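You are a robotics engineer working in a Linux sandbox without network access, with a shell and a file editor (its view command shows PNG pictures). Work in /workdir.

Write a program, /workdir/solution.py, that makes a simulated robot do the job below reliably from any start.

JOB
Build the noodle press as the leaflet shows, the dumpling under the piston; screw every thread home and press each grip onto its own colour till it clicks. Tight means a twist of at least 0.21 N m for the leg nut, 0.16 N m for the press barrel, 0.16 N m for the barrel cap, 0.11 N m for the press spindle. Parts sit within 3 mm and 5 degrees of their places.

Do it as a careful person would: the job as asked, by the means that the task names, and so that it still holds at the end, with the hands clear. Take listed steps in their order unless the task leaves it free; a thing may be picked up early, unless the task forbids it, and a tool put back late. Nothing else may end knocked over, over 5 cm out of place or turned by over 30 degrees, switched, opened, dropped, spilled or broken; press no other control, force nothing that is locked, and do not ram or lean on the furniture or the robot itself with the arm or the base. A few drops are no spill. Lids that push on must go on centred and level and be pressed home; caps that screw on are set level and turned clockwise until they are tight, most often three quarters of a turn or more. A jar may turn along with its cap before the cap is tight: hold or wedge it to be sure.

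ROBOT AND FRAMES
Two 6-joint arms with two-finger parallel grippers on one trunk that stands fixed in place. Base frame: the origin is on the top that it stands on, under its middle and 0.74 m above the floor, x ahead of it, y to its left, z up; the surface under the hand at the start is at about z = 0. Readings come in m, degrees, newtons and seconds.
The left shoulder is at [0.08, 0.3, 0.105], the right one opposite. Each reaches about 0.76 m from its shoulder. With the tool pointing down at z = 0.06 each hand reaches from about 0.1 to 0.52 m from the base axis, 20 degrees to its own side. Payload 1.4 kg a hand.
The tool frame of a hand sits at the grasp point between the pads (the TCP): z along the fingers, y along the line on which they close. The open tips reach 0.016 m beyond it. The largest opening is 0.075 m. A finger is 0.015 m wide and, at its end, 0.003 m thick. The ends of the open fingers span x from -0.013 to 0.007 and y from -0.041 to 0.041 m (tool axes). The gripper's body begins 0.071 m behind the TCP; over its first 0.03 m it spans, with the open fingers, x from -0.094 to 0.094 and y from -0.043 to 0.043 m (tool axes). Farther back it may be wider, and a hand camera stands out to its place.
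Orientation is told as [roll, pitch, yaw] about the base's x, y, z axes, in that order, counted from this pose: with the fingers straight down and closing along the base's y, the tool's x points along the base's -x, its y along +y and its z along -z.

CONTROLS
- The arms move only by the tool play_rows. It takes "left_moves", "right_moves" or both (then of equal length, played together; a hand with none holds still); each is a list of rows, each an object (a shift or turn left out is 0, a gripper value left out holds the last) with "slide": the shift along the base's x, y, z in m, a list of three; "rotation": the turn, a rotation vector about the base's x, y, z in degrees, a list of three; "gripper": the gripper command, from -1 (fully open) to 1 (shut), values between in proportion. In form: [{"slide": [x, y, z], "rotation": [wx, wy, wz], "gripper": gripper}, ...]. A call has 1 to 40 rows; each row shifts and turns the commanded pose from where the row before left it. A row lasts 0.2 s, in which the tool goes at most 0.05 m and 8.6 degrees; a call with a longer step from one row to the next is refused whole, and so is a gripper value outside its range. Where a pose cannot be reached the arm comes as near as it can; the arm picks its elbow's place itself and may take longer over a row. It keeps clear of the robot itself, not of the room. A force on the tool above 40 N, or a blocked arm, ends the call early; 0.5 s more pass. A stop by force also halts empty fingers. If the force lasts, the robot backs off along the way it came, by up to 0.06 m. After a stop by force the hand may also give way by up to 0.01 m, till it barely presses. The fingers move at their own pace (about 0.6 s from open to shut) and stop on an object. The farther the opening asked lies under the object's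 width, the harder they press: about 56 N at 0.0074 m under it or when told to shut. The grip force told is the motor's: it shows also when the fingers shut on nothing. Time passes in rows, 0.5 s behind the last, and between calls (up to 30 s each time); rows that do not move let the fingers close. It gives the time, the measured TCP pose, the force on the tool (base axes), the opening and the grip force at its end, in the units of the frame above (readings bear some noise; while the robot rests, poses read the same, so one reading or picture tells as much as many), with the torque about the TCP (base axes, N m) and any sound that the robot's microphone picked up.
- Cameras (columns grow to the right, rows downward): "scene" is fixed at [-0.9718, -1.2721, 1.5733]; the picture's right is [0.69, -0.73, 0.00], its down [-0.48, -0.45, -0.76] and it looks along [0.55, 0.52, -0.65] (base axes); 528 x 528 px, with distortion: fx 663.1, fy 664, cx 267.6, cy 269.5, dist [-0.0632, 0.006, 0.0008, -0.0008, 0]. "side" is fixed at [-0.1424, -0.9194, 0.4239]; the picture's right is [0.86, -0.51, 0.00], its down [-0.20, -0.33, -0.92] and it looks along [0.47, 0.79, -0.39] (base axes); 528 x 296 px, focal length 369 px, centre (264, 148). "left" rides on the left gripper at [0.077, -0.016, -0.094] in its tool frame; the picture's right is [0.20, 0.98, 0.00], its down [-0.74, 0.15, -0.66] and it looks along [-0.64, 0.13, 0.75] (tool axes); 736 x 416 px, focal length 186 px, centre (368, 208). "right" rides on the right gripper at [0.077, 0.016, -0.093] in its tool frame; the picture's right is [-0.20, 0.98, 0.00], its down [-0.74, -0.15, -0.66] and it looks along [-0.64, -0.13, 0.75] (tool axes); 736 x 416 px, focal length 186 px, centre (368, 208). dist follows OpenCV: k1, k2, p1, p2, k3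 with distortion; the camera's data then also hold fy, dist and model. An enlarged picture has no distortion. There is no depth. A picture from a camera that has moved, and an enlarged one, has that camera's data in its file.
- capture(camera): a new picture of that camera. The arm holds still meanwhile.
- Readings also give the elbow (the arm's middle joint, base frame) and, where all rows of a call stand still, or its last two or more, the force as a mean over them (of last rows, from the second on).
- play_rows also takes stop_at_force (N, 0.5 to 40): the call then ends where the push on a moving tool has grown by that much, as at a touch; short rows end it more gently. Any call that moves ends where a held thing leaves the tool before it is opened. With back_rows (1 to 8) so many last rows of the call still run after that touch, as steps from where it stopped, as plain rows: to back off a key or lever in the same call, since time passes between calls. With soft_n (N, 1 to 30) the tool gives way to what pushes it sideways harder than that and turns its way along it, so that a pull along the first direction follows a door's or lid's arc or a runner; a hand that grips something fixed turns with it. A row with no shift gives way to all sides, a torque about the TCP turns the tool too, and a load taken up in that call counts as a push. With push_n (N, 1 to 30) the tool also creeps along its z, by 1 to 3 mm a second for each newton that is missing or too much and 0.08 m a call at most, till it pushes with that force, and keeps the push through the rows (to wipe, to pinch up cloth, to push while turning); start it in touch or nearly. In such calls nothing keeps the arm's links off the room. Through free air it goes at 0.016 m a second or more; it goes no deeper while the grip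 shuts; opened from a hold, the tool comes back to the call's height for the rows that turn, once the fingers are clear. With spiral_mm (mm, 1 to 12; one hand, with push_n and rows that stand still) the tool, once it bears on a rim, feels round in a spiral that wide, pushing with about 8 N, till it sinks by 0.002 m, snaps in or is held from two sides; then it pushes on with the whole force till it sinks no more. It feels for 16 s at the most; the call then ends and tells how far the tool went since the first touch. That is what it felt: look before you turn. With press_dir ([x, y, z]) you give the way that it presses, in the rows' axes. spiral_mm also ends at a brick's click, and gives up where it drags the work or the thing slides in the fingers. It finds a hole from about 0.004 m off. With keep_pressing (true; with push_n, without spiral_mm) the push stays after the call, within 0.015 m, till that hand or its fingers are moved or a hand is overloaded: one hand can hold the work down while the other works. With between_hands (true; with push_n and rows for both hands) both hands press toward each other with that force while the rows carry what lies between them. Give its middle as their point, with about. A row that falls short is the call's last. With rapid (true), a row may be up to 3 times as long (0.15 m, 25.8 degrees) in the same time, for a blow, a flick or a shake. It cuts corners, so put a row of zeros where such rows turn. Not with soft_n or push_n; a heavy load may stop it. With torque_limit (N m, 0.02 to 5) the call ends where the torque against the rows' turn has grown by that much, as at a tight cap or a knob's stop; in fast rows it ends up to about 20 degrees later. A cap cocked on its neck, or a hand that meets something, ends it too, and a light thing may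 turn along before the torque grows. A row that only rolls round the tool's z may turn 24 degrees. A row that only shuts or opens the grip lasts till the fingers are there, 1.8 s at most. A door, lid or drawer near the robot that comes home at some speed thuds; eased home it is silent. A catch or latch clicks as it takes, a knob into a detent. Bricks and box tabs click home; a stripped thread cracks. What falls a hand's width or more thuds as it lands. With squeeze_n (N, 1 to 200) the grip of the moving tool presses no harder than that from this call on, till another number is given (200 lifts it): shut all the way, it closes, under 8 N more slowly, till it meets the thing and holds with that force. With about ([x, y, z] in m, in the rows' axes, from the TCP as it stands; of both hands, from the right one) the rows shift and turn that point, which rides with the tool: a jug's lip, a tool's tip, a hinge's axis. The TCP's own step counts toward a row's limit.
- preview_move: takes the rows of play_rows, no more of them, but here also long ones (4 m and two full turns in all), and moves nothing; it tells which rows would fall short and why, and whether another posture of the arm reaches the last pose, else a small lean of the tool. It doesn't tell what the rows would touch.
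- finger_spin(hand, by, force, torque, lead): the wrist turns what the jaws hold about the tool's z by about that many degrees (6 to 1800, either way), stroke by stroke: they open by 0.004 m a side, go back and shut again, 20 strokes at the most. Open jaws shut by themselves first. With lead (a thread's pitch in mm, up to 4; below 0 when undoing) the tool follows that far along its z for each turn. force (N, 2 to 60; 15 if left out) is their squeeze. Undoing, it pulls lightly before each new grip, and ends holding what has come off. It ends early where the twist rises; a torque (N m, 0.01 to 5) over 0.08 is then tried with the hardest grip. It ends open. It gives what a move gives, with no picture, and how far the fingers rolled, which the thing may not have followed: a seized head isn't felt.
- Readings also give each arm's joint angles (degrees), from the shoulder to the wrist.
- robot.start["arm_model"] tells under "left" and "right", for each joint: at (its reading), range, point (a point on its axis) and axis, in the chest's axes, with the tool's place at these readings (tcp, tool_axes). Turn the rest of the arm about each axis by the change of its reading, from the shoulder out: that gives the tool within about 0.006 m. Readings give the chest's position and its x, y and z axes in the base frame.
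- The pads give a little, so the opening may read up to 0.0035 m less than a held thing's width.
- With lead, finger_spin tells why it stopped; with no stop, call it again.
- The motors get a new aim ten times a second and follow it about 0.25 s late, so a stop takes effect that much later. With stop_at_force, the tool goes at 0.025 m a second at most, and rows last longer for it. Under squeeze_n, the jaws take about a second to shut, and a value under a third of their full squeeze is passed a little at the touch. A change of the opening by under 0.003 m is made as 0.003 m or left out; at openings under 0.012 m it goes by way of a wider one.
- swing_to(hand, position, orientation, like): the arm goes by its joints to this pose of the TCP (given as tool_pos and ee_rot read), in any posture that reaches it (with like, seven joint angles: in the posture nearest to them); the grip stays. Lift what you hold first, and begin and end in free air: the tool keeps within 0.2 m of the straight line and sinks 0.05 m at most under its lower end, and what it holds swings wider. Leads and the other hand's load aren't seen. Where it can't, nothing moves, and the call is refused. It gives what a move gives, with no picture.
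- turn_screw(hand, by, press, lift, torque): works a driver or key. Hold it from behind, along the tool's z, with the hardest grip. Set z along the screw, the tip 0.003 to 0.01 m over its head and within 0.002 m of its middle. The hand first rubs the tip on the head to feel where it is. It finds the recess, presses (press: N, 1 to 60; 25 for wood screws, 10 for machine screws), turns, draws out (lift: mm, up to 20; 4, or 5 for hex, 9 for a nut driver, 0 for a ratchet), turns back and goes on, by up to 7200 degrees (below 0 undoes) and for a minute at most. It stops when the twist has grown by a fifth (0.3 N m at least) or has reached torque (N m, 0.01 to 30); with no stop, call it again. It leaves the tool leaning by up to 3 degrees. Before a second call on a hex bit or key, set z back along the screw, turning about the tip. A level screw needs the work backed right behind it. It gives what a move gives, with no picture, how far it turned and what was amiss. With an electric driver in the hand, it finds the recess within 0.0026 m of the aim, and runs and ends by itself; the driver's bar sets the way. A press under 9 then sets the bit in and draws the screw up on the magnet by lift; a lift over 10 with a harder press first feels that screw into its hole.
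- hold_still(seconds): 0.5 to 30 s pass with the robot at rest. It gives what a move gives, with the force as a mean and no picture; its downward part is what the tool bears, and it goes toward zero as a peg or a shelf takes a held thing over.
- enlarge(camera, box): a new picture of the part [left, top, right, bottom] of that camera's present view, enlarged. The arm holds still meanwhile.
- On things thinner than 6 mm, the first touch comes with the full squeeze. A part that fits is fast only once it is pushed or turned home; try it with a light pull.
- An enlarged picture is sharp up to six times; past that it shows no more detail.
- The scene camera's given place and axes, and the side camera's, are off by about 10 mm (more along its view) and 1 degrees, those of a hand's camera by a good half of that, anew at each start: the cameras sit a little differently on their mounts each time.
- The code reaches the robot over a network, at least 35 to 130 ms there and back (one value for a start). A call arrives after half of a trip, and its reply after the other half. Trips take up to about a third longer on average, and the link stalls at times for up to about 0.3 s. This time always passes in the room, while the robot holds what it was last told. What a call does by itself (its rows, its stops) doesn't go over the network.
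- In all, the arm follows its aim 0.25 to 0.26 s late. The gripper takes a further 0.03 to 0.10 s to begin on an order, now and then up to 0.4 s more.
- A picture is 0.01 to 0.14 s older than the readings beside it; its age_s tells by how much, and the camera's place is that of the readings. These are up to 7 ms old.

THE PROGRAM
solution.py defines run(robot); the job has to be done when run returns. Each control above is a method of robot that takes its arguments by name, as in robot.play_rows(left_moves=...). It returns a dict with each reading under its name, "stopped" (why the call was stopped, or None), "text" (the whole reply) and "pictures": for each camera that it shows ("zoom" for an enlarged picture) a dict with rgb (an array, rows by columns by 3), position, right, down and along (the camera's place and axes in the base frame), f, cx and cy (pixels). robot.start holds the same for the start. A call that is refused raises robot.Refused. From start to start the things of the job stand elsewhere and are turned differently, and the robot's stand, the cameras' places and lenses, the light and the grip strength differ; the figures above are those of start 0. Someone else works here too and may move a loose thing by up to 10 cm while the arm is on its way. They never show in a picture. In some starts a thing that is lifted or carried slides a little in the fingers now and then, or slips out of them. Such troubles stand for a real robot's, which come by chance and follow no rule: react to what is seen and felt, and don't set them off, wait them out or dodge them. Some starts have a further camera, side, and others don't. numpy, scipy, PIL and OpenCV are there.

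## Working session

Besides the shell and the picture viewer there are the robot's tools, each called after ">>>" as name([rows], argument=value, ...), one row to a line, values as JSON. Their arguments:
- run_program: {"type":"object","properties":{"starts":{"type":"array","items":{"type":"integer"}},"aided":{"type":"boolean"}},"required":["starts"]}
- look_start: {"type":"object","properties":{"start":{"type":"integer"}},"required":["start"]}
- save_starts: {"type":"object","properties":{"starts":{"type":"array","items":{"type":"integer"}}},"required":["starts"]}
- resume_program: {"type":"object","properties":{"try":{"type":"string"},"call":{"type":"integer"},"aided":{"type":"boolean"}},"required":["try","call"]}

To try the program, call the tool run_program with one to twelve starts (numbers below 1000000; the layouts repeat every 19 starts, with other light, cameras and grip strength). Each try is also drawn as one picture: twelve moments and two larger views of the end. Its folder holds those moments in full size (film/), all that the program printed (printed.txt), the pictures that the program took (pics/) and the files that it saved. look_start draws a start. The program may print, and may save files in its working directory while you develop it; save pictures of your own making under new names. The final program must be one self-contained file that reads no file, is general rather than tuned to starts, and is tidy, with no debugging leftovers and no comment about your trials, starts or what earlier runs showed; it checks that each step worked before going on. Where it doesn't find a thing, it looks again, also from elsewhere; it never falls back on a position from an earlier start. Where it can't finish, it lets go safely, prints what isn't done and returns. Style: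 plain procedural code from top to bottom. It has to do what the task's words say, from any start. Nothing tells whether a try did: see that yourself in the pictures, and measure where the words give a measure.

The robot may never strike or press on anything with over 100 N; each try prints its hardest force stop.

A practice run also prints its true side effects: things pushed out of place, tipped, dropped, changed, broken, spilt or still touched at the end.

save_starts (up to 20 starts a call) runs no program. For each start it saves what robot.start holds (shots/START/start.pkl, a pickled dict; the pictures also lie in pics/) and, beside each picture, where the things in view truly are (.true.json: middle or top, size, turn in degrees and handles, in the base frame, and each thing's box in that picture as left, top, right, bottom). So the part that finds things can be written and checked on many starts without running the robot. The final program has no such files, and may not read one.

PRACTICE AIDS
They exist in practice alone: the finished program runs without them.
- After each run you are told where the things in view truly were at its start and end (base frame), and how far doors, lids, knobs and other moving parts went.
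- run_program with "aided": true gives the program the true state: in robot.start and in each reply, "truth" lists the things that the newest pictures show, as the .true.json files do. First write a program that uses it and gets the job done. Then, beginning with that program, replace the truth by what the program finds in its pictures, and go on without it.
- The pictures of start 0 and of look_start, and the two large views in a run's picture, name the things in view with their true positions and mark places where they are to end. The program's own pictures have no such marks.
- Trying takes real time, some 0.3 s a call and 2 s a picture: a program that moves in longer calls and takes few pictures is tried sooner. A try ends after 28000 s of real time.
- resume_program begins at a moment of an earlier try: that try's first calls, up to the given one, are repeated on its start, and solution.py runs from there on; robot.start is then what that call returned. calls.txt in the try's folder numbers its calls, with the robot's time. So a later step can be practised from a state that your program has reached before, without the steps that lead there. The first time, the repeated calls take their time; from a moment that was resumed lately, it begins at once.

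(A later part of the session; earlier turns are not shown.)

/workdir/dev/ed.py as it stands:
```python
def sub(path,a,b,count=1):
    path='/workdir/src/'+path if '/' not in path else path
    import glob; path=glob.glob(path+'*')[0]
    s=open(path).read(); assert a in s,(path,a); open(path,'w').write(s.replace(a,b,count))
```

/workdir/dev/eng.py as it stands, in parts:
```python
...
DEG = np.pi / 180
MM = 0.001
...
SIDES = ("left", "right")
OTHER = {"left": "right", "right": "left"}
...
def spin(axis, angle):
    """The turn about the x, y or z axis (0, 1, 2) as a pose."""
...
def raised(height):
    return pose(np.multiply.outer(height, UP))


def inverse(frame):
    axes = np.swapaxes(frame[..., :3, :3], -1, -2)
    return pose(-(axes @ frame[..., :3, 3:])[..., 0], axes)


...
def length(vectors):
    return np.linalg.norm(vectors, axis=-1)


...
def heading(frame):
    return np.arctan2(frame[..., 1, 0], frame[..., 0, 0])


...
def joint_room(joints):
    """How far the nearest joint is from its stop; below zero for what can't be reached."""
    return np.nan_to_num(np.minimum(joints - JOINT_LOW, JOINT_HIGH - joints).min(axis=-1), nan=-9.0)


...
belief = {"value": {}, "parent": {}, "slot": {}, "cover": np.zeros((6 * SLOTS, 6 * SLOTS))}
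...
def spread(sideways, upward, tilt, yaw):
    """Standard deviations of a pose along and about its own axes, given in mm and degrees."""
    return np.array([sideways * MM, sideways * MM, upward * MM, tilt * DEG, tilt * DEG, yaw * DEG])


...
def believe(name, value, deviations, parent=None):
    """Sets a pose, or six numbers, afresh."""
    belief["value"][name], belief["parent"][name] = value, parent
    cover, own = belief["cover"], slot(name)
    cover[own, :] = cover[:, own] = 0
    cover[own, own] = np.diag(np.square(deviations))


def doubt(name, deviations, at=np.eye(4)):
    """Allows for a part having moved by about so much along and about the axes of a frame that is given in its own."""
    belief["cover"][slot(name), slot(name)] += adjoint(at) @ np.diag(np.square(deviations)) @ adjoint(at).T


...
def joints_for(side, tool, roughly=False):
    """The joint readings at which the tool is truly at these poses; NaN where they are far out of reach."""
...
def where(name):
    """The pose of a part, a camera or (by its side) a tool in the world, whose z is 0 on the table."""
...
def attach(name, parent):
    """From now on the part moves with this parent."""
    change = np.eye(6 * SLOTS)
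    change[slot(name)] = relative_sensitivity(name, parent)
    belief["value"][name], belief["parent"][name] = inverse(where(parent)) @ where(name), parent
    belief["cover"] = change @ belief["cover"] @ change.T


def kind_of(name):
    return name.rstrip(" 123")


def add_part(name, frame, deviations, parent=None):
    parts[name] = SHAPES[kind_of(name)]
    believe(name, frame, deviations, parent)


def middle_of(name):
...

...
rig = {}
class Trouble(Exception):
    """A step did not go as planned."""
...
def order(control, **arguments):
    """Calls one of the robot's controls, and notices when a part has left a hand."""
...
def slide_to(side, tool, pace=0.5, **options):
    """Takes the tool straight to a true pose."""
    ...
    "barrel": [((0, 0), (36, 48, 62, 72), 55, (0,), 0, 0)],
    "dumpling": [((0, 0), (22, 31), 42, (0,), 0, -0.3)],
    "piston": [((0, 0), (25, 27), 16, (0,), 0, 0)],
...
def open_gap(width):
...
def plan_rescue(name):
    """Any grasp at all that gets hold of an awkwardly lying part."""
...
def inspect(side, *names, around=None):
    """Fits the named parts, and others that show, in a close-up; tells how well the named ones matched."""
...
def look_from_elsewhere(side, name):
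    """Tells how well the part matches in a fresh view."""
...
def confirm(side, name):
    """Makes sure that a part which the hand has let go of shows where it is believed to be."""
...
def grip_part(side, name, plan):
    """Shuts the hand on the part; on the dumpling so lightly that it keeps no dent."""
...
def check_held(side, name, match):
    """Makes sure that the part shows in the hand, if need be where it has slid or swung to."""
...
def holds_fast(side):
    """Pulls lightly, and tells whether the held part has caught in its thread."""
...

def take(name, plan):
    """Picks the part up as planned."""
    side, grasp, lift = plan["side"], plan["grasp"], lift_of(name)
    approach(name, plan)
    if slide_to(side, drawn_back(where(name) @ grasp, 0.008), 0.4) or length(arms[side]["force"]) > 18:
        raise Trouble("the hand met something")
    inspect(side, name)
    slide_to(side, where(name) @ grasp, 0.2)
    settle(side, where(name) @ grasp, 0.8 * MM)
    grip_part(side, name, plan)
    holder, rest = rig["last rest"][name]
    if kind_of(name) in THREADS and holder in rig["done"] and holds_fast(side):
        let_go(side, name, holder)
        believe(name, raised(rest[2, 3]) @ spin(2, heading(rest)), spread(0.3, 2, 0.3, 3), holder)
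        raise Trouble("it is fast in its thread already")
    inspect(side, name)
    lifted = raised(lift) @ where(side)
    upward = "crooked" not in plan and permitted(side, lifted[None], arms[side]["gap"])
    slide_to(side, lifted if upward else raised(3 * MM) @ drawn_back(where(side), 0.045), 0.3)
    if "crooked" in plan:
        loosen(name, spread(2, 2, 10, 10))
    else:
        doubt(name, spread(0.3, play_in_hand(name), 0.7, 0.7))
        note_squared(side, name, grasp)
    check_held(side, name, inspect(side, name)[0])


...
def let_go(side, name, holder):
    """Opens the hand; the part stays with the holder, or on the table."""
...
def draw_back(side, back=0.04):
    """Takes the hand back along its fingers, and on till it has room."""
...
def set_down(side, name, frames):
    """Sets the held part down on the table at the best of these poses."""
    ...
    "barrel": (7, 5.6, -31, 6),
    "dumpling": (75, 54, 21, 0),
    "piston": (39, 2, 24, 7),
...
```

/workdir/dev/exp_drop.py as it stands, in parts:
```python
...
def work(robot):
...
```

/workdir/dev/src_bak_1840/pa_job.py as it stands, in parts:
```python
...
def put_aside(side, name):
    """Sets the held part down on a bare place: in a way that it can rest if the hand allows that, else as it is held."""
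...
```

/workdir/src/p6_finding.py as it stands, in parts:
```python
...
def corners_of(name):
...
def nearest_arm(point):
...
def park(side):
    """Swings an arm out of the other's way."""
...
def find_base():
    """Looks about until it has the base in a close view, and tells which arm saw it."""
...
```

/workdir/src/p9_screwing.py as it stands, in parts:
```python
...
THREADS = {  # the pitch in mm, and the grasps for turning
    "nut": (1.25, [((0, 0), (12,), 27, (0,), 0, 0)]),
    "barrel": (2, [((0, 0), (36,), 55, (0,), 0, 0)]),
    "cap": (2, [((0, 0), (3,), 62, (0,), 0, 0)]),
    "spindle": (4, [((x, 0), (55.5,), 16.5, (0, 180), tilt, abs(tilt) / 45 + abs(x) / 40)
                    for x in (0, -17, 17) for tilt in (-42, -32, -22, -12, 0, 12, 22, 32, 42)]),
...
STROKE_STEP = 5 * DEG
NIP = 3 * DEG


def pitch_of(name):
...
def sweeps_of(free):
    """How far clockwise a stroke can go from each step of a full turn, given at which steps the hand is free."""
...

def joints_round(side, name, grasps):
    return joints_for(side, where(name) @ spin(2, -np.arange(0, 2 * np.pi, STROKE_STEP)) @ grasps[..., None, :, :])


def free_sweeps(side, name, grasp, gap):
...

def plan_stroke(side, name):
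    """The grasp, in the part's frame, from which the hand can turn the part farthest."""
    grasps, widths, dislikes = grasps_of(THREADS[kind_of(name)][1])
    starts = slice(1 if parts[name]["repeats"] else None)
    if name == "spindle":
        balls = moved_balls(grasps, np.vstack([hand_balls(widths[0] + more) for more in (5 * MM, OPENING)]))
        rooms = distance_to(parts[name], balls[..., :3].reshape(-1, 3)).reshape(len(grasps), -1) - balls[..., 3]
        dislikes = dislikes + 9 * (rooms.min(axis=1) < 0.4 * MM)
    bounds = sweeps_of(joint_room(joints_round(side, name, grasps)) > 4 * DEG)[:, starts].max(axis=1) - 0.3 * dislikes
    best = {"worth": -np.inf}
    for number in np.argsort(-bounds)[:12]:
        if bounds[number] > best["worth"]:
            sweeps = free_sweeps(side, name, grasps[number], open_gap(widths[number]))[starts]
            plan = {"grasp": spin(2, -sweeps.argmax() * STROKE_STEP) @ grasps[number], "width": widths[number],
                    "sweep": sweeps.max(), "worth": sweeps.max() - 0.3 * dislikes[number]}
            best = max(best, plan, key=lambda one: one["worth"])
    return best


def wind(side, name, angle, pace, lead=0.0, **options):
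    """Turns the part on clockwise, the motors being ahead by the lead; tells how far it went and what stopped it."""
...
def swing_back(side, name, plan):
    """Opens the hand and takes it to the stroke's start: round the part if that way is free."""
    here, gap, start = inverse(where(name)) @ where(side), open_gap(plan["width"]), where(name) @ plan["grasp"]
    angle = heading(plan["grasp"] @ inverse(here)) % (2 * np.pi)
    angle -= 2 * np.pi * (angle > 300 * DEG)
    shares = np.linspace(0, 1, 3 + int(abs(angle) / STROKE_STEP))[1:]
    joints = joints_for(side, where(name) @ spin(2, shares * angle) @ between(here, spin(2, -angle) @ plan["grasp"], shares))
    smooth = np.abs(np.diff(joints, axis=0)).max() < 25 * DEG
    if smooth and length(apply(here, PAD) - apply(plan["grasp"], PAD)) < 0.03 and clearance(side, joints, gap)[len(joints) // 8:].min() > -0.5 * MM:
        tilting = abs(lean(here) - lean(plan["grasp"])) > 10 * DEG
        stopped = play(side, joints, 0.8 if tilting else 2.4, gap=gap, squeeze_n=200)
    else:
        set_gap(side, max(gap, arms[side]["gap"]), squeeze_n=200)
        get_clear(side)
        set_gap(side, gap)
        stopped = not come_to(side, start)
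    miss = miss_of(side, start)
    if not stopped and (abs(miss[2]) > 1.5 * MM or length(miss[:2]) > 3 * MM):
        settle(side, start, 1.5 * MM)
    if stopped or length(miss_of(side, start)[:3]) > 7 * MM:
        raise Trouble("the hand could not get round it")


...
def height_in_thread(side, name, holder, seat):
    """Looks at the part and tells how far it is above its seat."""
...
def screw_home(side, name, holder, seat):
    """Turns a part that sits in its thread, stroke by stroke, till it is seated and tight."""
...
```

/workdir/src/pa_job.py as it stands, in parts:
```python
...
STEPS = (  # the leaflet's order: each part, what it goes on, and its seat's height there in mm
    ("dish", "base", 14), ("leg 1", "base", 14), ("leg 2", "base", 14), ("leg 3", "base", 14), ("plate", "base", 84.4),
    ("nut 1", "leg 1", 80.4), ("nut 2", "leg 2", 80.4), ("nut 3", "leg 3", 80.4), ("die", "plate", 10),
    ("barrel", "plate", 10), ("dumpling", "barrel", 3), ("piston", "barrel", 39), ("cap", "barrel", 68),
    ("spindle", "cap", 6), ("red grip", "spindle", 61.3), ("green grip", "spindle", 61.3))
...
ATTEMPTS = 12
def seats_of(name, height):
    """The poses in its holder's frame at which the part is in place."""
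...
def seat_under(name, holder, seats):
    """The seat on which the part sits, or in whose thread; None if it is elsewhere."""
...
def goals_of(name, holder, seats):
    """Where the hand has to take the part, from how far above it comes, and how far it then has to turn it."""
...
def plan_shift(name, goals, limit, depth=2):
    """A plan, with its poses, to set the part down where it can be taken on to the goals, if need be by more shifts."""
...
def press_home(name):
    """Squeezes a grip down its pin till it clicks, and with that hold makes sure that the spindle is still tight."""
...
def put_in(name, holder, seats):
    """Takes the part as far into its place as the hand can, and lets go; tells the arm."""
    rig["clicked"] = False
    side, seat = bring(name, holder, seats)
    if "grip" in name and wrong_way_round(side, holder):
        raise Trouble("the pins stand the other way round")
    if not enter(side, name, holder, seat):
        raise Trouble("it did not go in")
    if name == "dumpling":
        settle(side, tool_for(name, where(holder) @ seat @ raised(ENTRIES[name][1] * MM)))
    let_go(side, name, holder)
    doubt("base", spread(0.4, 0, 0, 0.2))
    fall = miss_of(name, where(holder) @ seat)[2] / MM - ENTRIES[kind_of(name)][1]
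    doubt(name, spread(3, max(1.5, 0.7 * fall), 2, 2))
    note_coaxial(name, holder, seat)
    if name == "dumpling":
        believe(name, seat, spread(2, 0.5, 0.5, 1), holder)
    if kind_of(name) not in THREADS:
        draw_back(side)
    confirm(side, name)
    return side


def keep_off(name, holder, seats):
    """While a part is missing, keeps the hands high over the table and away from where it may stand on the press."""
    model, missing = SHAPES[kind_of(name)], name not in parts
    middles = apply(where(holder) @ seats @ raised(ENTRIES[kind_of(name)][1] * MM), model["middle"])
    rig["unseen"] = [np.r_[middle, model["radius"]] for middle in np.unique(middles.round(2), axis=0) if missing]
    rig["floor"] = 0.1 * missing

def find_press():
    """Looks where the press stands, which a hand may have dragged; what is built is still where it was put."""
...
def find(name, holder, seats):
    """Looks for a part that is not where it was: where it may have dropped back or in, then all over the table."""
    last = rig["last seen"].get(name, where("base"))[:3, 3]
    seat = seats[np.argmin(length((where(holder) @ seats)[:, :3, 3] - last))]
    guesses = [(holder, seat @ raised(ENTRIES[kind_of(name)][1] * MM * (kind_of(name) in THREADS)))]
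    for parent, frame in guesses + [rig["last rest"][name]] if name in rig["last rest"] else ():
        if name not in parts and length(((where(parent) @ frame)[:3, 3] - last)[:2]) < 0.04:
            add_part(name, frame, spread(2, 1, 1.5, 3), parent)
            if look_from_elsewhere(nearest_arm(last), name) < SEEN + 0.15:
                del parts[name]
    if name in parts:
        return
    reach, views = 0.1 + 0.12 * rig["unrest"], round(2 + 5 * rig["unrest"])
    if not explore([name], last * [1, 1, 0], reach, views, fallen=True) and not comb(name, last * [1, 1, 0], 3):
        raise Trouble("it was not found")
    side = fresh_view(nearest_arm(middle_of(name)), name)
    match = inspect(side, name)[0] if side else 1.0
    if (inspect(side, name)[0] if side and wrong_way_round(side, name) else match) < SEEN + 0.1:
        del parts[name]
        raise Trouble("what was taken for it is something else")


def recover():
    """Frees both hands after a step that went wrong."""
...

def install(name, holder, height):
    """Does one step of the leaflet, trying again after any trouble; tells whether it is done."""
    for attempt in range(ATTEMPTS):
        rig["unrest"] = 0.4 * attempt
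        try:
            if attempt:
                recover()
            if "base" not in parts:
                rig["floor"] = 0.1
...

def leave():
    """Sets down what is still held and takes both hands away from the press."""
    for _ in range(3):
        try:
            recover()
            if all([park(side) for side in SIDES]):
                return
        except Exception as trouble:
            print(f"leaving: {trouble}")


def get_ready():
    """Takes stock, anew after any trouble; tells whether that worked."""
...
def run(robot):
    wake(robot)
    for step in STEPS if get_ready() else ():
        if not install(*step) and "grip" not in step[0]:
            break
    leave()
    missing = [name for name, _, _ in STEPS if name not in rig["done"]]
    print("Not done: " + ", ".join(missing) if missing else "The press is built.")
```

```bash
cd /workdir && cat src/p3_belief.py && sed -n 1,120p src/p2_shapes.py
```

```text
# ---------------------------------------------------------------- what is believed

SLOTS = 36
DRIFT = np.array([0.45 * MM] * 3 + [0.1 * DEG] * 3)
FIXED = np.full(6, 1e-6)
belief = {"value": {}, "parent": {}, "slot": {}, "cover": np.zeros((6 * SLOTS, 6 * SLOTS))}
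parts = {}
arms = {side: {} for side in SIDES}


def spread(sideways, upward, tilt, yaw):
    """Standard deviations of a pose along and about its own axes, given in mm and degrees."""
    return np.array([sideways * MM, sideways * MM, upward * MM, tilt * DEG, tilt * DEG, yaw * DEG])


def slot(name):
    first = 6 * belief["slot"].setdefault(name, len(belief["slot"]))
    return slice(first, first + 6)


def believe(name, value, deviations, parent=None):
    """Sets a pose, or six numbers, afresh."""
    belief["value"][name], belief["parent"][name] = value, parent
    cover, own = belief["cover"], slot(name)
    cover[own, :] = cover[:, own] = 0
    cover[own, own] = np.diag(np.square(deviations))


def doubt(name, deviations, at=np.eye(4)):
    """Allows for a part having moved by about so much along and about the axes of a frame that is given in its own."""
    belief["cover"][slot(name), slot(name)] += adjoint(at) @ np.diag(np.square(deviations)) @ adjoint(at).T


def loosen(name, deviations):
    """The same along the axes of what holds the part: in a hand it swings about the pads, on the table about its middle."""
    holder, frame = belief["parent"][name], inverse(belief["value"][name])
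    doubt(name, deviations, frame @ pose(PAD) if holder in SIDES else pose(parts[name]["middle"] * (holder is None), frame[:3, :3]))


def turn_round(name):
    """Swaps the two ends of a part, or of the spindle's bar."""
    span = 70.4 * MM if kind_of(name) == "leg" else 2 * parts[name]["middle"][2]
    flip = spin(2, np.pi) if name == "spindle" else raised(span) @ DOWNWARD
    change = np.eye(6 * SLOTS)
    change[slot(name), slot(name)] = adjoint(inverse(flip))
    belief["value"][name], belief["cover"] = belief["value"][name] @ flip, change @ belief["cover"] @ change.T


def doubt_arm(side):
    """Forgets an arm's calibration, but for its joints' offsets as a first guess."""
    unknown = {
        "root": (pose(ROOT[side]), spread(8, 6, 0.6, 1)),
        "offsets": (belief["value"].get(side + " offsets", np.zeros(6)) * [0, 0, 0, 1, 1, 0], np.array([1, 1, 1.5, 3, 3, 3]) * DEG),
        "sag": (np.array([0, 0.05, 0.05, 0.4, 0.4, 0]) * DEG, np.array([0, 0.06, 0.08, 0.3, 0.3, 0.3]) * DEG),
        "play": (np.zeros(6), np.array([0.05, 0.1, 0.1, 0.1, 0.1, 0.1]) * DEG),
        "drift": (np.eye(4), DRIFT),
        "camera": (camera_mount(side), spread(4, 4, 0.5, 0.5)),
    }
    for key, (value, deviations) in unknown.items():
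        believe(f"{side} {key}", value, deviations, side if key == "camera" else None)


def note_joints(side, joints):
    """The part of the arm's error that no model explains is renewed as the arm moves."""
    arm, own = arms[side], slot(side + " drift")
    step = joints - arm.get("joints", joints)
    kept = np.exp(-length(step) / 0.7)
    belief["value"][side + " drift"] = nudge(kept * twist_of(belief["value"][side + " drift"]))
    belief["cover"][own, :] *= kept
    belief["cover"][:, own] *= kept
    doubt(side + " drift", DRIFT * np.sqrt(1 - kept**2))
    arm["joints"], arm["slack"] = joints, np.clip(arm.get("slack", 0) + step / (0.15 * DEG), -1, 1)


def error_terms(side, joints):
    torques = gravity_torques(joints)
    loaded = np.where([0, 1, 1, 1, 1, 0], np.tanh(torques / 0.05), arms[side]["slack"])
    return {"offsets": np.ones(6), "sag": torques, "play": loaded}


def joint_errors(side, joints):
    return sum(belief["value"][f"{side} {key}"] * term for key, term in error_terms(side, joints).items())


def true_chain(side, joints):
    """Where the links and the tool truly are when the joints read so."""
    frames = belief["value"][side + " root"] @ chain(joints + joint_errors(side, joints))
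    frames[..., 6, :, :] = frames[..., 6, :, :] @ belief["value"][side + " drift"]
    return frames


def joints_for(side, tool, roughly=False):
    """The joint readings at which the tool is truly at these poses; NaN where they are far out of reach."""
    value = belief["value"]
    joints = solve_chain(inverse(value[side + " root"]) @ tool @ inverse(value[side + " drift"]))
    errors = value[side + " offsets"] if roughly else joint_errors(side, joints - value[side + " offsets"])
    swing, elbow = joints[..., :1] * np.sign(ROOT[side][1]) / DEG, joints[..., 2:3] / DEG
    return np.where((swing < 140) & (elbow > -72) & (elbow < 86), joints - errors, np.nan)


def where(name):
    """The pose of a part, a camera or (by its side) a tool in the world, whose z is 0 on the table."""
    if name is None:
        return np.eye(4)
    if name in SIDES:
        return true_chain(name, arms[name]["joints"])[6]
    return where(belief["parent"][name]) @ belief["value"][name]


def sensitivity(name):
    """How that pose moves in the world with each number of the belief."""
    result = np.zeros((6, 6 * SLOTS))
    if name in SIDES:
        joints = arms[name]["joints"]
        frames = true_chain(name, joints)
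        axes = np.array([adjoint(frame)[:, 3 + axis] for frame, axis in zip(frames, JOINT_AXIS)]).T
        for key, term in error_terms(name, joints).items():
            result[:, slot(f"{name} {key}")] = axes * term
        result[:, slot(name + " root")] = adjoint(belief["value"][name + " root"])
        result[:, slot(name + " drift")] = adjoint(frames[6])
    elif name is not None:
        result = sensitivity(belief["parent"][name])
        result[:, slot(name)] = adjoint(where(name))
    return result


def relative_sensitivity(name, reference):
    return adjoint(inverse(where(name))) @ (sensitivity(name) - sensitivity(reference))


def deviations_of(name, reference=None):
    rows = relative_sensitivity(name, reference)
    return np.sqrt(np.abs(np.diag(rows @ belief["cover"] @ rows.T)))


def absorb(rows, root, found, left_over):
    """Takes in that a pose, whose spread was root @ root.T, is at root @ found with a spread left over."""
    gain = np.linalg.solve(root, rows @ belief["cover"]).T
    belief["cover"] -= gain @ (np.eye(len(found)) - left_over) @ gain.T
    change = gain @ found
    for name, value in belief["value"].items():
        belief["value"][name] = value + change[slot(name)] if value.ndim == 1 else value @ nudge(change[slot(name)])


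def constrain(name, reference, wanted, deviations, at=np.eye(4)):
    """Takes in that a part has this pose in the reference's frame, give or take deviations at a frame of the part."""
    rows = adjoint(inverse(at)) @ relative_sensitivity(name, reference)
    root = np.linalg.cholesky(rows @ belief["cover"] @ rows.T + np.diag(np.square(deviations)))
    miss = twist_of(inverse(where(name) @ at) @ where(reference) @ wanted @ at)
    absorb(rows, root, np.linalg.solve(root, miss), np.zeros((6, 6)))


def attach(name, parent):
    """From now on the part moves with this parent."""
    change = np.eye(6 * SLOTS)
    change[slot(name)] = relative_sensitivity(name, parent)
    belief["value"][name], belief["parent"][name] = inverse(where(parent)) @ where(name), parent
    belief["cover"] = change @ belief["cover"] @ change.T


def kind_of(name):
    return name.rstrip(" 123")


def add_part(name, frame, deviations, parent=None):
    parts[name] = SHAPES[kind_of(name)]
    believe(name, frame, deviations, parent)


def middle_of(name):
    return apply(where(name), parts[name]["middle"])


def arm_balls(side, joints, gap, links=(0, 1, 2, 3)):
    frames = true_chain(side, joints)
    balls = [moved_balls(frames[..., 6, :, :], hand_balls(gap))]
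    return np.concatenate(balls + [moved_balls(frames[..., link, :, :], ARM_BALLS[link]) for link in links], axis=-2)


# ---------------------------------------------------------------- shapes, drawn in mm

def edge(points):
    """Samples along a line of points: rows of a place and the step to the next one."""
    points = np.asarray(points, float) * MM
    return np.c_[(points[1:] + points[:-1]) / 2, np.diff(points, axis=0)]


def line(first, last):
    return edge(np.linspace(first, last, 2 + int(3 * length(np.subtract(last, first)) ** 0.5)))


def arc(radius, height, at=(0, 0), span=(0, 360)):
    count = 2 + int(5 * (radius * (span[1] - span[0]) * DEG) ** 0.5)
    angles = np.linspace(*span, count) * DEG
    radius = radius / np.cos((angles[1] - angles[0]) / 2)
    return edge(np.c_[at[0] + radius * np.cos(angles), at[1] + radius * np.sin(angles), np.full(count, height)])


def oblong(half_x, half_y, height, at=(0, 0)):
    return [(at[0] + a * half_x, at[1] + b * half_y, height) for a, b in ((1, 1), (-1, 1), (-1, -1), (1, -1))]


def ring_of(corners):
    return [line(a, b) for a, b in zip(corners, corners[1:] + corners[:1])]


def turned(profile, rims=(), walls=(), at=(0, 0)):
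    """A round piece from its (radius, height) profile; its rims and the walls above some show as edges."""
    skins = [np.array([*at, *a, *b]) * MM for a, b in zip(profile, profile[1:])]
    angles = np.arange(0, 360, 22.5) * DEG
    hull = [(at[0] + r * np.cos(a), at[1] + r * np.sin(a), z) for r, z in profile for a in angles]
    return {"skins": skins, "walls": [skins[index] for index in walls], "hulls": [np.array(hull) * MM],
            "edges": [arc(*profile[index], at) for index in rims]}


def solid(corners):
    return {"solids": [np.array(corners) * MM], "hulls": [np.array(corners) * MM]}


def block(half_x, half_y, bottom, top, at=(0, 0), shown=""):
    low, high = oblong(half_x, half_y, bottom, at), oblong(half_x, half_y, top, at)
    edges = {"top": ring_of(high), "bottom": ring_of(low), "sides": [line(a, b) for a, b in zip(low, high)]}
    return solid(low + high) | {"edges": [one for word in shown.split() for one in edges[word]]}


def rounded_block(half_x, half_y, bottom, top, radius):
    """Of a block with rounded edges only the outline shows; its fillets are their axes' ends, outward sides and radius."""
    middle, inner = np.array([0, 0, top + bottom]) / 2, np.array([half_x, half_y, (top - bottom) / 2]) - radius
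    signs = np.array([(x, y, z) for x in (-1, 1) for y in (-1, 1) for z in (-1, 1)])
    fillets = [(middle + a * inner, middle + b * inner, (a + b) / 2, radius) for a in signs for b in signs if (b - a).sum() == length(b - a) == 2]
    return solid([middle + sign * (inner + radius * axis) for sign in signs for axis in np.eye(3)]) | {"fillets": fillets}


def three_times(*pieces):
    """The pieces, drawn along x, once for each leg of the press."""
    copies = []
    for frame in spin(2, LEG_ANGLES):
        for piece in pieces:
            copy = {key: [apply(frame, one) for one in piece.get(key, [])] for key in ("solids", "hulls")}
            copy["edges"] = [np.c_[apply(frame, one[:, :3]), apply(frame, one[:, 3:])] for one in piece.get("edges", [])]
            copy["skins"] = [np.r_[frame[:2, :2] @ one[:2], one[2:]] for one in piece.get("skins", [])]
            copies.append(copy)
    return copies


def faces_of(corners):
    return np.unique(ConvexHull(corners).equations.round(6), axis=0)


def shape(colour, repeats, *pieces):
    """A part of that colour which looks the same so many times in a turn about its z; 0 if it is round."""
    model = {key: [one for piece in pieces for one in piece.get(key, [])]
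             for key in ("edges", "walls", "fillets", "skins", "solids", "hulls")}
    corners = np.unique(np.vstack(model["hulls"]).round(5), axis=0)
    middle = (corners.min(axis=0) + corners.max(axis=0)) / 2
    return model | {"colour": colour, "repeats": repeats, "corners": corners, "middle": middle,
                    "radius": length(corners - middle).max(), "girth": length(corners[:, :2]).max(),
                    "skins": np.reshape(model["skins"], (-1, 6)), "solids": [faces_of(one) for one in model["solids"]]}


def grip_shape(colour):
    return shape(colour, 0, turned([(4.3, 20), (4.3, 0), (10, 0), (10.4, 0.5), (10.4, 26), (8.5, 28), (0, 28)], (1, 3, 4, 5), (3,)))


LEG_ANGLES = np.array([90, 210, 330]) * DEG
RACK_SLOTS = (79, 29, -21, -81)
PIN_X = {"red": -42, "green": 42}
SHAPES = {
    "base": shape(
        "dark", 3,
        turned([(99.7, 0), (99.7, 13), (98, 14), (46.4, 14), (46.4, 18), (42.3, 18), (39, 14), (0, 14)], (0, 1, 3, 4)),
        *three_times(block(11.4, 11.4, 14, 35.7, (80, 0), "top bottom sides"),
                     {"edges": ring_of(oblong(7.2, 7.2, 35.7, (80, 0)))})),
    "dish": shape("pale", 0, turned([(0, 0), (38, 0), (55.7, 28), (36, 2), (0, 2)], (1, 2), (1,))),
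    "leg": shape(
        "pale", 4, block(7, 7, 0, 70.4, shown="top bottom sides"), turned([(4, 70.4), (4, 95), (3, 96), (0, 96)], (2,), (0,))),
    "plate": shape(
        "red", 3,
        turned([(20.7, 0), (39, 0), (39, 10), (31.3, 10), (31.3, 17), (27.6, 17), (27.6, 10), (20.7, 10), (20.7, 0)], (4, 5)),
        *three_times(
            block(23.5, 13, 0, 10, (56.5, 0)), turned([(13, 0), (13, 10), (5, 10), (5, 0), (13, 0)], (2,), at=(80, 0)),
            {"edges": [one for z in (0, 10) for one in (
                arc(13, z, (80, 0), (-90, 90)), arc(39, z, span=(23, 97)),
                line((38, 13, z), (80, 13, z)), line((38, -13, z), (80, -13, z)))]})),
    "nut": shape(
        "brass", 0, turned([(4.2, 0), (8, 0), (8, 4), (13.8, 4), (13.8, 13.7), (4.2, 14), (4.2, 0)], range(6), (1, 3))),
    "die": shape("pale", 0, turned([(0, 0), (27, 0), (27, 15), (24.5, 15), (24.5, 3), (0, 3)], (1, 2, 3), (1,))),
    "barrel": shape("brass", 0, turned(
        [(31.5, 0), (35.6, 0), (35.6, 17.1), (27.5, 19.1), (27.5, 78), (24.7, 78), (24.7, 15), (31.5, 15), (31.5, 0)],
        (1, 2, 3, 4, 5), (1, 3))),
    "dumpling": shape("pale", 0, turned(
        [(0, 0), (15.8, 0), (20.2, 6), (21, 18), (20.2, 30), (15.8, 36), (0, 36)], (1, 2, 3, 4, 5), (1, 2, 3, 4))),
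    "piston": shape(
        "pale", 0, turned([(0, 0), (24, 0), (24, 10), (8, 10), (8, 29), (7, 30), (0, 30)], (1, 2, 5), (1, 3))),
    "cap": shape("brass", 0, turned(
        [(28, 0), (30.7, 0.3), (30.7, 10.4), (30.7, 12.6), (29.8, 13.5), (15.5, 13.5), (15.5, 26.3), (15, 26.8), (6.2, 26.8),
         (6.2, 10), (28, 10), (28, 0)], (0, 1, 2, 3, 5, 6, 8, 9, 10), (1, 5))),
```

```bash
cd /workdir && cat dev/harness.py | head -80 && cat dev/ed.py && grep -n "def resting_poses" -A16 src/p6_finding.py && grep -n "^TIPS" -A5 src/p6_finding.py && grep -n "def wake" -A22 src/p6_finding.py && grep -n "def comb" -A32 src/p6_finding.py && grep -n "def likely_rests" -A40 src/p6_finding.py
```

```text
import sys, time, pickle, traceback, os
from dbg import *
import eng
H={'n':0,'log':[],'truth':{},'t0':time.time(),'verbose':False,'last':None}
_order=eng.order
def order(control,**kw):
    t=time.time()
    H['n']+=1
    try: r=_order(control,**kw)
    except Trouble as e: print('   [%d] TROUBLE in order: %s'%(H['n'],e)); raise
    H['wait']=H.get('wait',0)+time.time()-t
    if r.get('truth'): H['truth']=r['truth']
    d={k:v for k,v in r.items() if k not in('pictures',)}
    d['pictures']={c:{a:b for a,b in p.items() if a!='rgb'} for c,p in r.get('pictures',{}).items()}
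    H['log'].append((H['n'],control,kw,d))
    if 'left_tool_pos' in r: H['last']=r
    extra=[l for l in r.get('text','').split('\n') if l and not l.startswith(('left_','right_','chest','t:','left joints','right joints','truth','stops so far','hardest press'))] if control not in('capture','enlarge','preview_move') else []
    if extra: print('   [%d] %s'%(H['n'],' | '.join(extra)[:200]))
    return r
eng.order=order
def state(): return dict(belief=belief,parts=list(parts),arms=arms,rig={k:v for k,v in rig.items() if k!='robot'},n=H['n'])
def checkpoint(label):
    pickle.dump(state(),open('ck_%d.pkl'%H['n'],'wb'))
    print('== [%d] %s  sim %.0f real %.0f (waiting %.0f)'%(H['n'],label,H['last']['t'] if H['last'] else 0,time.time()-H['t0'],H.get('wait',0)))
def restore(run,n,robot=None):
    import glob
    s=pickle.load(open(glob.glob(f'/workdir/runs/{run}*/ck_{n}.pkl')[0],'rb'))
    belief.update(s['belief']); parts.clear(); parts.update({k:SHAPES[kind_of(k)] for k in s['parts']})
    for k in SIDES: arms[k].clear(); arms[k].update(s['arms'][k])
    rig.update(s['rig']); rig['robot']=robot; H['n']=s['n']
    rig.setdefault('table span',np.array([-.33,.33])); rig.setdefault('last seen',{}); rig.setdefault('last rest',{}); rig.setdefault('base astray',False); rig.setdefault('unrest',0); rig.setdefault('unseen',[]); rig['done']={k:belief['value'][k] for k in rig.get('done',[])}; rig.setdefault('mat',np.zeros((0,3)))
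    if robot is not None and 'told' not in arms['left']: note_reading(robot.start); [start_afresh(s) for s in SIDES]
    if robot is not None: note_reading(robot.start); H['last']=robot.start; H['truth']=robot.start.get('truth',[])
    if 'mount 1' not in parts:
        add_part("pole", pose(-ROOT["left"]), FIXED, "left root")
        for number, side in enumerate(SIDES, 1): add_part(f"mount {number}", raised(-ROOT[side][2]), FIXED, side + " root")
def dump(): pickle.dump(H['log'],open('log.pkl','wb'))
def gauge(tr):
    """world <- truth transform from matched parts"""
    A=[];B=[]
    for n in('base','dish','plate','barrel','cap','spindle','die','piston'):
        if n in parts and n in tr: A.append(tr[n][:2,3]); B.append(where(n)[:2,3])
    A=np.array(A);B=np.array(B)
    k=length(A-B-(A-B)[0])<.04; A=A[k];B=B[k]
    a=A-A.mean(0);b=B-B.mean(0); ang=np.arctan2((a[:,0]*b[:,1]-a[:,1]*b[:,0]).sum(),(a*b).sum()+1e-9)
    return pose([*B.mean(0),0])@spin(2,ang)@pose([*-A.mean(0),0])
def compare(truth):
    tr=truth_poses(truth); G=gauge(tr); print('  gauge',mmdeg(twist_of(G))[[0,1,5]],end=' '); errs=[]
    for n,T in tr.items():
        c=[m for m in parts if kind_of(m)==kind_of(n)]; T=G@T
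        if not c: continue
        ax=SHAPES[kind_of(n)]['middle']*[0,0,1]; mid=apply(T,ax); m=min(c,key=lambda m:length(apply(where(m),ax)-mid)); d=(apply(where(m),ax)-mid)/MM
        if length(d)>4: print('OFF',n,d.round(0),end='; ')
        else: errs.append(length(d))
    print('median %.1f'%np.median(errs),'missing:',[n for n in LOOSE_PARTS+('leaflet','spindle') if n not in parts])
def guard(work):
    def run(robot):
        try: work(robot)
        except Exception: traceback.print_exc(file=sys.stdout)
        finally: checkpoint('end'); dump()
    return run
def save(pic,name,**kw): cv2.imwrite(name+'.png',overlay(pic,**kw)[:,:,::-1])
PICS=[]
_track_all=eng.track_all
def track_all(picture,first=()):
    r=_track_all(picture,first)
    if H.get('show'):
        open('matches.txt','a').write('[%d] '%H['n']+' '.join('%s %.2f'%(k,v) for k,v in r.items() if v is not None)+'\n')
        st=state(); st['belief']=belief|{'cover':belief['cover'].astype(np.float32)}
        pickle.dump((st,{'rgb':cv2.imencode('.jpg',picture['rgb'],[cv2.IMWRITE_JPEG_QUALITY,97])[1],'f':picture['f'],'cx':picture['centre'][0]+.5,'cy':picture['centre'][1]+.5},picture['side']),open('s%04d.pkl'%H['n'],'wb'))
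    return r
eng.track_all=track_all
def tell(label,side,name=None,frame=None):
    r=H['last']
    print('[%d] t%.0f %s'%(H['n'],r['t'],label),'F',np.round(r.get(side+'_mean force',r[side+'_wrist_force']),1),'T',np.round(r[side+'_ft_torque'],2),'gap %.1f/%.0fN'%(r[side+'_finger_gap']/MM,r[side+'_finger_force']),'' if name is None else mmdeg(miss_of(name,frame)).round(1))
def truth_of(word):
    return [(t['centre'],t['yaw'],t['tilt'],t['foot_top_z']) for t in H['truth'] if word in t['name']]

def snapshot(path):
    s,shot,side=pickle.load(open(path,'rb'))
def sub(path,a,b,count=1):
    path='/workdir/src/'+path if '/' not in path else path
    import glob; path=glob.glob(path+'*')[0]
    s=open(path).read(); assert a in s,(path,a); open(path,'w').write(s.replace(a,b,count))
91:def resting_poses(name, fallen):
92-    """The ways in which a part can lie on the table, each with the angle by which it is tipped."""
93-    repeats, poses = SHAPES[kind_of(name)]["repeats"], []
94-    for tip in TIPS.get(kind_of(name), (0,))[:None if fallen else 1]:
95-        period = 360 if tip % 180 else 360 / repeats if repeats else 1
96-        poses += [(tip, spin(2, yaw * DEG) @ on_table(name, spin(0, tip * DEG))) for yaw in np.arange(0, period, 15)]
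97-    return poses
98-
99-
100-def match_blob(name, picture, blob, view, fallen):
101-    """For each way that the part can rest: how well its outline can cover a blob of pixels, and at which pose."""
102-    model, side = SHAPES[kind_of(name)], picture["side"]
103-    moments = cv2.moments(blob, True)
104-    middle = np.array([moments["m10"], moments["m01"]]) / moments["m00"]
105-    best = {}
106-    for tip, frame in resting_poses(name, fallen):
107-        height = apply(frame, model["middle"])[2]
7:TIPS = {  # by how many degrees a part is tipped as it usually rests on the table, and as it may after a fall
8-    "dish": (0, 180), "leg": (90, 0), "plate": (0, 180), "nut": (0, 90, 180), "die": (0, 90, 180), "barrel": (0, 98, 180),
9-    "dumpling": (0, 90), "piston": (0, 90, 129), "cap": (0, 180), "spindle": (90, -90),
10-    "red grip": (90, 0, 180), "green grip": (90, 0, 180)}
11-FIRST_LOOKS = ((38, 0.24, 0.21, 14, 0), (0, 0.24, 0.21, 14, 0), (60, 0.19, 0.17, 6, 15), (20, 0.33, 0.2, 16, 50))
12-WIDE = {"f": 186, "centre": np.array([367.5, 207.5]), "size": np.array([736, 416])}
454:def wake(robot):
455-    """Takes the first readings."""
456-    rig.update({"robot": robot, "floor": 0.1, "unseen": [], "unrest": 0.0, "done": {}, "mat": np.zeros((0, 3)),
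457-                "misses": {}, "last seen": {}, "last rest": {}, "base astray": False})
458-    for side in SIDES:
459-        doubt_arm(side)
460-    note_reading(robot.start)
461-    add_part("pole", pose(-ROOT["left"]), FIXED, "left root")
462-    for number, side in enumerate(SIDES, 1):
463-        add_part(f"mount {number}", raised(-ROOT[side][2]), FIXED, side + " root")
464-        start_afresh(side)
465-
466-
467-def lift_hands():
468-    """Takes both hands up above everything that stands on the table."""
469-    for side in SIDES:
470-        swing = arms[side]["joints"][0] / DEG * (-1 if side == "left" else 1)
471-        play(side, joint_line(arms[side]["joints"], posture(side, swing, 0.3, 0.2, 15, 0))[1:])
472-
473-
474-def take_stock():
475-    """Calibrates both arms and finds every part."""
476-    first = nearest_arm(middle_of("base")) if "base" in parts else find_base()
432:def comb(name, centre, views):
433-    """Looks for a fallen part by its edges alone, on and between the known things; tells whether it was found."""
434-    spots, side = ledges(centre), nearest_arm(centre)
435-    tiles = np.unique((spots / 0.08).round(), axis=0, return_inverse=True)[1].ravel()
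436-    tiles = [spots[tiles == number] for number in np.unique(tiles)]
437-    tiles.sort(key=lambda tile: length(tile.mean(axis=0) - centre))
438-    park(OTHER[side])
439-    for view in range(views if tiles else 0):
440-        choices = viewpoints(side, spots.mean(axis=0), (0.18, 0.3), (35, 60) if view % 2 else (60, 88))
441-        if not len(choices) or not travel(side, choices[np.argmax(well_seen(side, choices, spots[::40]).sum(axis=1))]):
442-            continue
443-        look_round(side, [name], True)
444-        for tile in tiles:
445-            if name not in parts and well_seen(side, arms[side]["joints"], tile).mean() > 0.2:
446-                picture = close_up(side, np.vstack([tile + way * SHAPES[kind_of(name)]["radius"] for way in BOTH_WAYS]), 1)
447-                guesses = likely_rests(name, picture, tile)
448-                adopt([try_part(name, frame, picture, 9) for score, frame in guesses if score > 0.45])
449-        if name in parts:
450-            return True
451-    return False
452-
453-
454-def wake(robot):
455-    """Takes the first readings."""
456-    rig.update({"robot": robot, "floor": 0.1, "unseen": [], "unrest": 0.0, "done": {}, "mat": np.zeros((0, 3)),
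457-                "misses": {}, "last seen": {}, "last rest": {}, "base astray": False})
458-    for side in SIDES:
459-        doubt_arm(side)
460-    note_reading(robot.start)
461-    add_part("pole", pose(-ROOT["left"]), FIXED, "left root")
462-    for number, side in enumerate(SIDES, 1):
463-        add_part(f"mount {number}", raised(-ROOT[side][2]), FIXED, side + " root")
464-        start_afresh(side)
415:def likely_rests(name, picture, spots):
416-    """The poses at these spots in which the part would account for most of the picture's strange edges."""
417-    model, camera, strange = SHAPES[kind_of(name)], where(picture["side"] + " camera"), strange_edges(picture)
418-    off_colour, guesses = colour_distances(picture, name), []
419-    for _, rest in resting_poses(name, True):
420-        seen = inverse(camera) @ pose(spots.mean(axis=0)) @ rest
421-        samples = outline(model, inverse(seen)[:3, 3])[0]
422-        samples = samples[~behind_part(model, inverse(seen)[:3, 3], samples[:, :3])]
423-        samples = samples[::1 + len(samples) // 80]
424-        _, normals, spacing, scale, _ = project_edges(picture, seen, samples)
425-        pixels = pixels_of(picture, apply(inverse(camera), apply(rest, samples[:, :3]) + spots[:, None]))
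426-        misses = edge_distances(strange, pixels, normals, off_colour) / scale / (1.2 * MM + 0.02 * model["radius"])
427-        scores = 1 / (1 + misses**2) @ spacing / spacing.sum()
428-        guesses.append((scores.max(), pose(spots[scores.argmax()]) @ rest))
429-    return sorted(guesses, key=lambda guess: -guess[0])[:4]
430-
431-
432-def comb(name, centre, views):
433-    """Looks for a fallen part by its edges alone, on and between the known things; tells whether it was found."""
434-    spots, side = ledges(centre), nearest_arm(centre)
435-    tiles = np.unique((spots / 0.08).round(), axis=0, return_inverse=True)[1].ravel()
436-    tiles = [spots[tiles == number] for number in np.unique(tiles)]
437-    tiles.sort(key=lambda tile: length(tile.mean(axis=0) - centre))
438-    park(OTHER[side])
439-    for view in range(views if tiles else 0):
440-        choices = viewpoints(side, spots.mean(axis=0), (0.18, 0.3), (35, 60) if view % 2 else (60, 88))
441-        if not len(choices) or not travel(side, choices[np.argmax(well_seen(side, choices, spots[::40]).sum(axis=1))]):
442-            continue
443-        look_round(side, [name], True)
444-        for tile in tiles:
445-            if name not in parts and well_seen(side, arms[side]["joints"], tile).mean() > 0.2:
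446-                picture = close_up(side, np.vstack([tile + way * SHAPES[kind_of(name)]["radius"] for way in BOTH_WAYS]), 1)
447-                guesses = likely_rests(name, picture, tile)
448-                adopt([try_part(name, frame, picture, 9) for score, frame in guesses if score > 0.45])
449-        if name in parts:
450-            return True
451-    return False
452-
453-
454-def wake(robot):
455-    """Takes the first readings."""
```

```bash
cd /workdir && cp -r src dev/src_bak_103 && PYTHONPATH=dev python - <<'E'
from ed import sub
sub('p7','"dumpling": [((0, 0), (22, 31), 42, (0,), 0, -0.3)],','"dumpling": [((0, 0), (22, 28.5), 42, (0,), 0, -0.3)],')
sub('p8','"dumpling": (75, 54, 21, 0),','"dumpling": (75, 56, 21, 0),')
sub('p7','''def take(name, plan):
    """Picks the part up as planned."""''','''def comes_free(side, name):
    """Whether the part that has just been gripped can be lifted; the hand lets go of one that is fast in its thread."""
    holder, rest = rig["last rest"][name]
    if kind_of(name) not in THREADS or holder not in rig["done"] or not holds_fast(side):
        return True
    let_go(side, name, holder)
    believe(name, raised(rest[2, 3]) @ spin(2, heading(rest)), spread(0.3, 2, 0.3, 3), holder)
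    return False


def take(name, plan):
    """Picks the part up as planned."""''')
sub('p7','''    holder, rest = rig["last rest"][name]
    if kind_of(name) in THREADS and holder in rig["done"] and holds_fast(side):
        let_go(side, name, holder)
        believe(name, raised(rest[2, 3]) @ spin(2, heading(rest)), spread(0.3, 2, 0.3, 3), holder)
        raise Trouble("it is fast in its thread already")
''','''    if not comes_free(side, name):
        raise Trouble("it is fast in its thread already")
''')
sub('p9','''NIP = 3 * DEG
''','''NIP = 3 * DEG
OVER_DUMPLING = 0.046
''')
sub('p9','''def joints_round(side, name, grasps):
    return joints_for(side, where(name) @ spin(2, -np.arange(0, 2 * np.pi, STROKE_STEP)) @ grasps[..., None, :, :])
''','''def joints_round(side, name, grasps, rise=0.0):
    frames = where(name) @ raised(rise) @ spin(2, -np.arange(0, 2 * np.pi, STROKE_STEP))
    return joints_for(side, frames @ grasps[..., None, :, :])
''')
sub('p9','''def plan_stroke(side, name):
    """The grasp, in the part's frame, from which the hand can turn the part farthest."""''','''def plan_stroke(side, name, rise=0.0):
    """The grasp, in the part's frame, from which the hand can turn the part farthest, and could lift it by the rise."""''')
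sub('p9','''    bounds = sweeps_of(joint_room(joints_round(side, name, grasps)) > 4 * DEG)[:, starts].max(axis=1) - 0.3 * dislikes
''','''    reached, lifted = (joint_room(joints_round(side, name, grasps, height)) > 4 * DEG for height in (0.0, rise))
    bounds = (sweeps_of(reached) * lifted)[:, starts].max(axis=1) - 0.3 * dislikes
''')
sub('p9','''            sweeps = free_sweeps(side, name, grasps[number], open_gap(widths[number]))[starts]
''','''            sweeps = (free_sweeps(side, name, grasps[number], open_gap(widths[number])) * lifted[number])[starts]
''')
sub('p9','''    angle = heading(plan["grasp"] @ inverse(here)) % (2 * np.pi)
    angle -= 2 * np.pi * (angle > 300 * DEG)
''','''    sense = np.sign(plan["sweep"])
    angle = sense * ((sense * heading(plan["grasp"] @ inverse(here)) + 60 * DEG) % (2 * np.pi) - 60 * DEG)
''')
s=open('/workdir/src/p9_screwing.py').read()
s+='''

def screw_off(name, holder, seat):
    """Turns the barrel out of its thread, stroke by stroke, and lifts it over the dumpling; tells the arm."""
    side = max(SIDES, key=lambda one: plan_stroke(one, name, OVER_DUMPLING)["worth"])
    park(OTHER[side])
    for _ in range(25):
        plan = plan_stroke(side, name, OVER_DUMPLING)
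        plan.update({"grasp": spin(2, -plan["sweep"]) @ plan["grasp"], "sweep": -plan["sweep"]})
        swing_back(side, name, plan)
        height_in_thread(side, name, holder, seat)
        wind(side, name, plan["sweep"], 0.8, gap=0, squeeze_n=200)
        grip_part(side, name, plan)
        if comes_free(side, name):
            slide_to(side, raised(OVER_DUMPLING - 5 * MM) @ where(side), 0.15)
            doubt(name, spread(0.5, 1.5, 1, 1))
            check_held(side, name, inspect(side, name)[0])
            return side
    raise Trouble("it does not come off")
'''
open('/workdir/src/p9_screwing.py','w').write(s)

sub('pa','''    if kind_of(name) not in THREADS:
        draw_back(side)
    confirm(side, name)
    return side
''','''    if kind_of(name) not in THREADS:
        draw_back(side)
    if name != "dumpling":
        confirm(side, name)
    return side


def lies_askew(side, name, holder):
    """Looks down the barrel whether the dumpling has tumbled or has landed off the middle."""
    matches = inspect(side, holder, name, around=corners_of(name))[1], look_from_elsewhere(side, name)
    return max(matches) < 0.75 or length(belief["value"][name][:2, 3]) > 2.4 * MM
''')
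sub('pa','''        raise Trouble("it was not found")
''','''        if name != "dumpling" or length((last - middle_of(holder))[:2]) > 0.03:
            raise Trouble("it was not found")
        add_part(name, seat, spread(2, 0.5, 0.5, 1), holder)
        return
''')
s=open('/workdir/src/pa_job.py').read()
a=s.index('def install('); b=s.index('def leave(')
s=s[:a]+'''def install(name, holder, seats):
    """Does one step of the leaflet."""
    side = nearest_arm(middle_of("base"))
    if seat_under(name, holder, seats) is None:
        side = put_in(name, holder, seats)
    seat = seat_under(name, holder, seats)
    if seat is None:
        raise Trouble("it does not sit in its place")
    attach(name, holder)
    if kind_of(name) in THREADS:
        screw_home(side, name, holder, seat)
    if "grip" in name:
        press_home(name)
    if name == "dumpling":
        rig["askew"] = lies_askew(side, name, holder)
    rig["done"][name] = belief["value"][name]


def remove(name, holder, seats):
    """Takes the barrel or the dumpling off the press, if it is still there, and sets it down on the table."""
    seat = seat_under(name, holder, seats)
    if name == "barrel" and seat is not None:
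        put_aside(screw_off(name, holder, seat), name)
    elif name == "dumpling" and length((middle_of(name) - middle_of(holder))[:2]) < 0.02:
        shift, frames = plan_shift(name, goals_of(name, holder, seats), np.inf)
        plan = shift or plan_rescue(name)
        take(name, plan)
        if shift:
            set_down(plan["side"], name, frames)
        else:
            put_aside(plan["side"], name)


def persist(work, name, holder, height):
    """Does some work on a part and its seat, trying again after any trouble; tells whether it is done."""
    for attempt in range(ATTEMPTS):
        rig["unrest"] = 0.4 * attempt
        try:
            if attempt:
                recover()
            if "base" not in parts:
                rig["floor"] = 0.1
                find_base()
            seats = seats_of(name, height)
            keep_off(name, holder, seats)
            if attempt:
                find_press()
            if name not in parts:
                find(name, holder, seats)
            elif attempt and belief["parent"][name] == holder:
                doubt(name, spread(1, 1, 1, 2))
                look_from_elsewhere(nearest_arm(middle_of("base")), name)
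            keep_off(name, holder, seats)
            work(name, holder, seats)
            return True
        except Exception as trouble:
            print(f"{name}: {trouble}")
    return False


def empty_barrel():
    """No finger reaches the dumpling down in the barrel: the barrel has to come off first."""
    print("dumpling: it has landed askew")
    del rig["done"]["barrel"], rig["done"]["dumpling"]
    believe("dumpling", belief["value"]["dumpling"] @ raised(0), spread(2, 0.5, 0.5, 1), "barrel")
    attach("dumpling", "die")
    if persist(remove, "barrel", "plate", 10):
        persist(remove, "dumpling", "die", 3)


def build(redos):
    """Does the steps that are left, in their order."""
    for name, holder, height in STEPS:
        if name not in rig["done"] and not persist(install, name, holder, height) and "grip" not in name:
            return
        if name == "dumpling" and rig["askew"] and redos:
            empty_barrel()
            build(redos - 1)
            return


'''+s[b:]
s=s.replace('''    for step in STEPS if get_ready() else ():
        if not install(*step) and "grip" not in step[0]:
            break
''','''    if get_ready():
        build(redos=5)
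''')
s=s.replace('''    believe("dumpling", belief["value"]["dumpling"] @ raised(0), spread(2, 0.5, 0.5, 1), "barrel")
    attach("dumpling", "die")
''','''    add_part("dumpling", raised(3 * MM), spread(2, 0.5, 0.5, 1), "die")
''')
open('/workdir/src/pa_job.py','w').write(s)
E
python dev/build.py && python dev/lint.py; grep -n "def park" -A14 src/p6_finding.py; grep -n "def track_all" -A28 src/p4_sight.py; grep -n "def track(" -A22 src/p4_sight.py
```

```text
2804 lines
unused top {'run'}
longest 148 over 130: 10
279:def park(side):
280-    """Swings an arm out of the other's way."""
281-    home = posture(side, -60, 0.22, 0.24, 22, 0)
282-    return length(arms[side]["joints"] - home) < 6 * DEG or travel(side, home)
283-
284-
285-def viewpoints(side, target, distances, elevations=(35, 85)):
286-    """Joint readings, with room around the arm, at which its camera sees the target clear of its fingers."""
287-    def some(low, high):
288-        return chance.uniform(low, high, 5000)
289-
290-    eyes = pose(target) @ spin(2, some(-np.pi, np.pi)) @ spin(1, (90 - some(*elevations)) * DEG) @ raised(some(*distances))
291-    cameras = eyes @ DOWNWARD @ spin(2, some(-np.pi, np.pi)) @ spin(0, -some(14, 28) * DEG) @ spin(1, some(-20, 20) * DEG)
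292-    joints = joints_for(side, cameras @ inverse(belief["value"][side + " camera"]))
293-    joints = joints[joint_room(joints) > 4 * DEG][:300]
276:def track_all(picture, first=()):
277-    """Tracks the named parts, then the others from the largest in the picture down."""
278-    eye = where(picture["side"] + " camera")[:3, 3]
279-    others = [name for name in parts if parts[name]["edges"] and name not in first]
280-    others.sort(key=lambda name: (name in ("leaflet", "rack"), length(middle_of(name) - eye) / parts[name]["radius"]))
281-    return {name: track(name, picture) for name in [*first, *others]}
252:def track(name, picture):
253-    """Corrects the belief by one part in one picture and tells how well it matched; None if it doesn't show."""
254-    unsure = deviations_of(name, picture["side"] + " camera")[:3].max() > 2 * MM
255-    result = best_fit(name, picture, 4 if unsure else 1)
256-    if result is None:
257-        return None
258-    for suspect, *shift in shifts_of(name):
259-        if (result["match"] < suspect or result["surprise"] > 4.5) and result["extent"] > 150:
260-            loose = fit_loosely(name, picture, *shift)
261-            needed = result["match"] + (0.12 if result["surprise"] < 4.5 else -0.03)
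262-            if loose and loose["match"] > max(needed, 0.5) and loose["extent"] > 0.7 * result["extent"]:
263-                result, (belief["value"][name], belief["cover"]) = loose, loose["start"]
264-    if name == "base":
265-        rig["base astray"] = result["match"] < 0.2 and result["extent"] > 300
266-    if result["surprise"] > 5.5 and result["match"] > 0.7 and result["extent"] > 300 and not sunken(name, result["change"]):
267-        doubt(name, np.abs(result["change"]) / 2)
268-        result = best_fit(name, picture) or result
269-    if result["surprise"] > 5.5 or sunken(name, result["change"]):
270-        return min(result["match"], 0.29)
271-    if result["match"] > (0.4 if result["extent"] > 200 else 0.6):
272-        absorb(*result["update"])
273-    return result["match"]
274-
```

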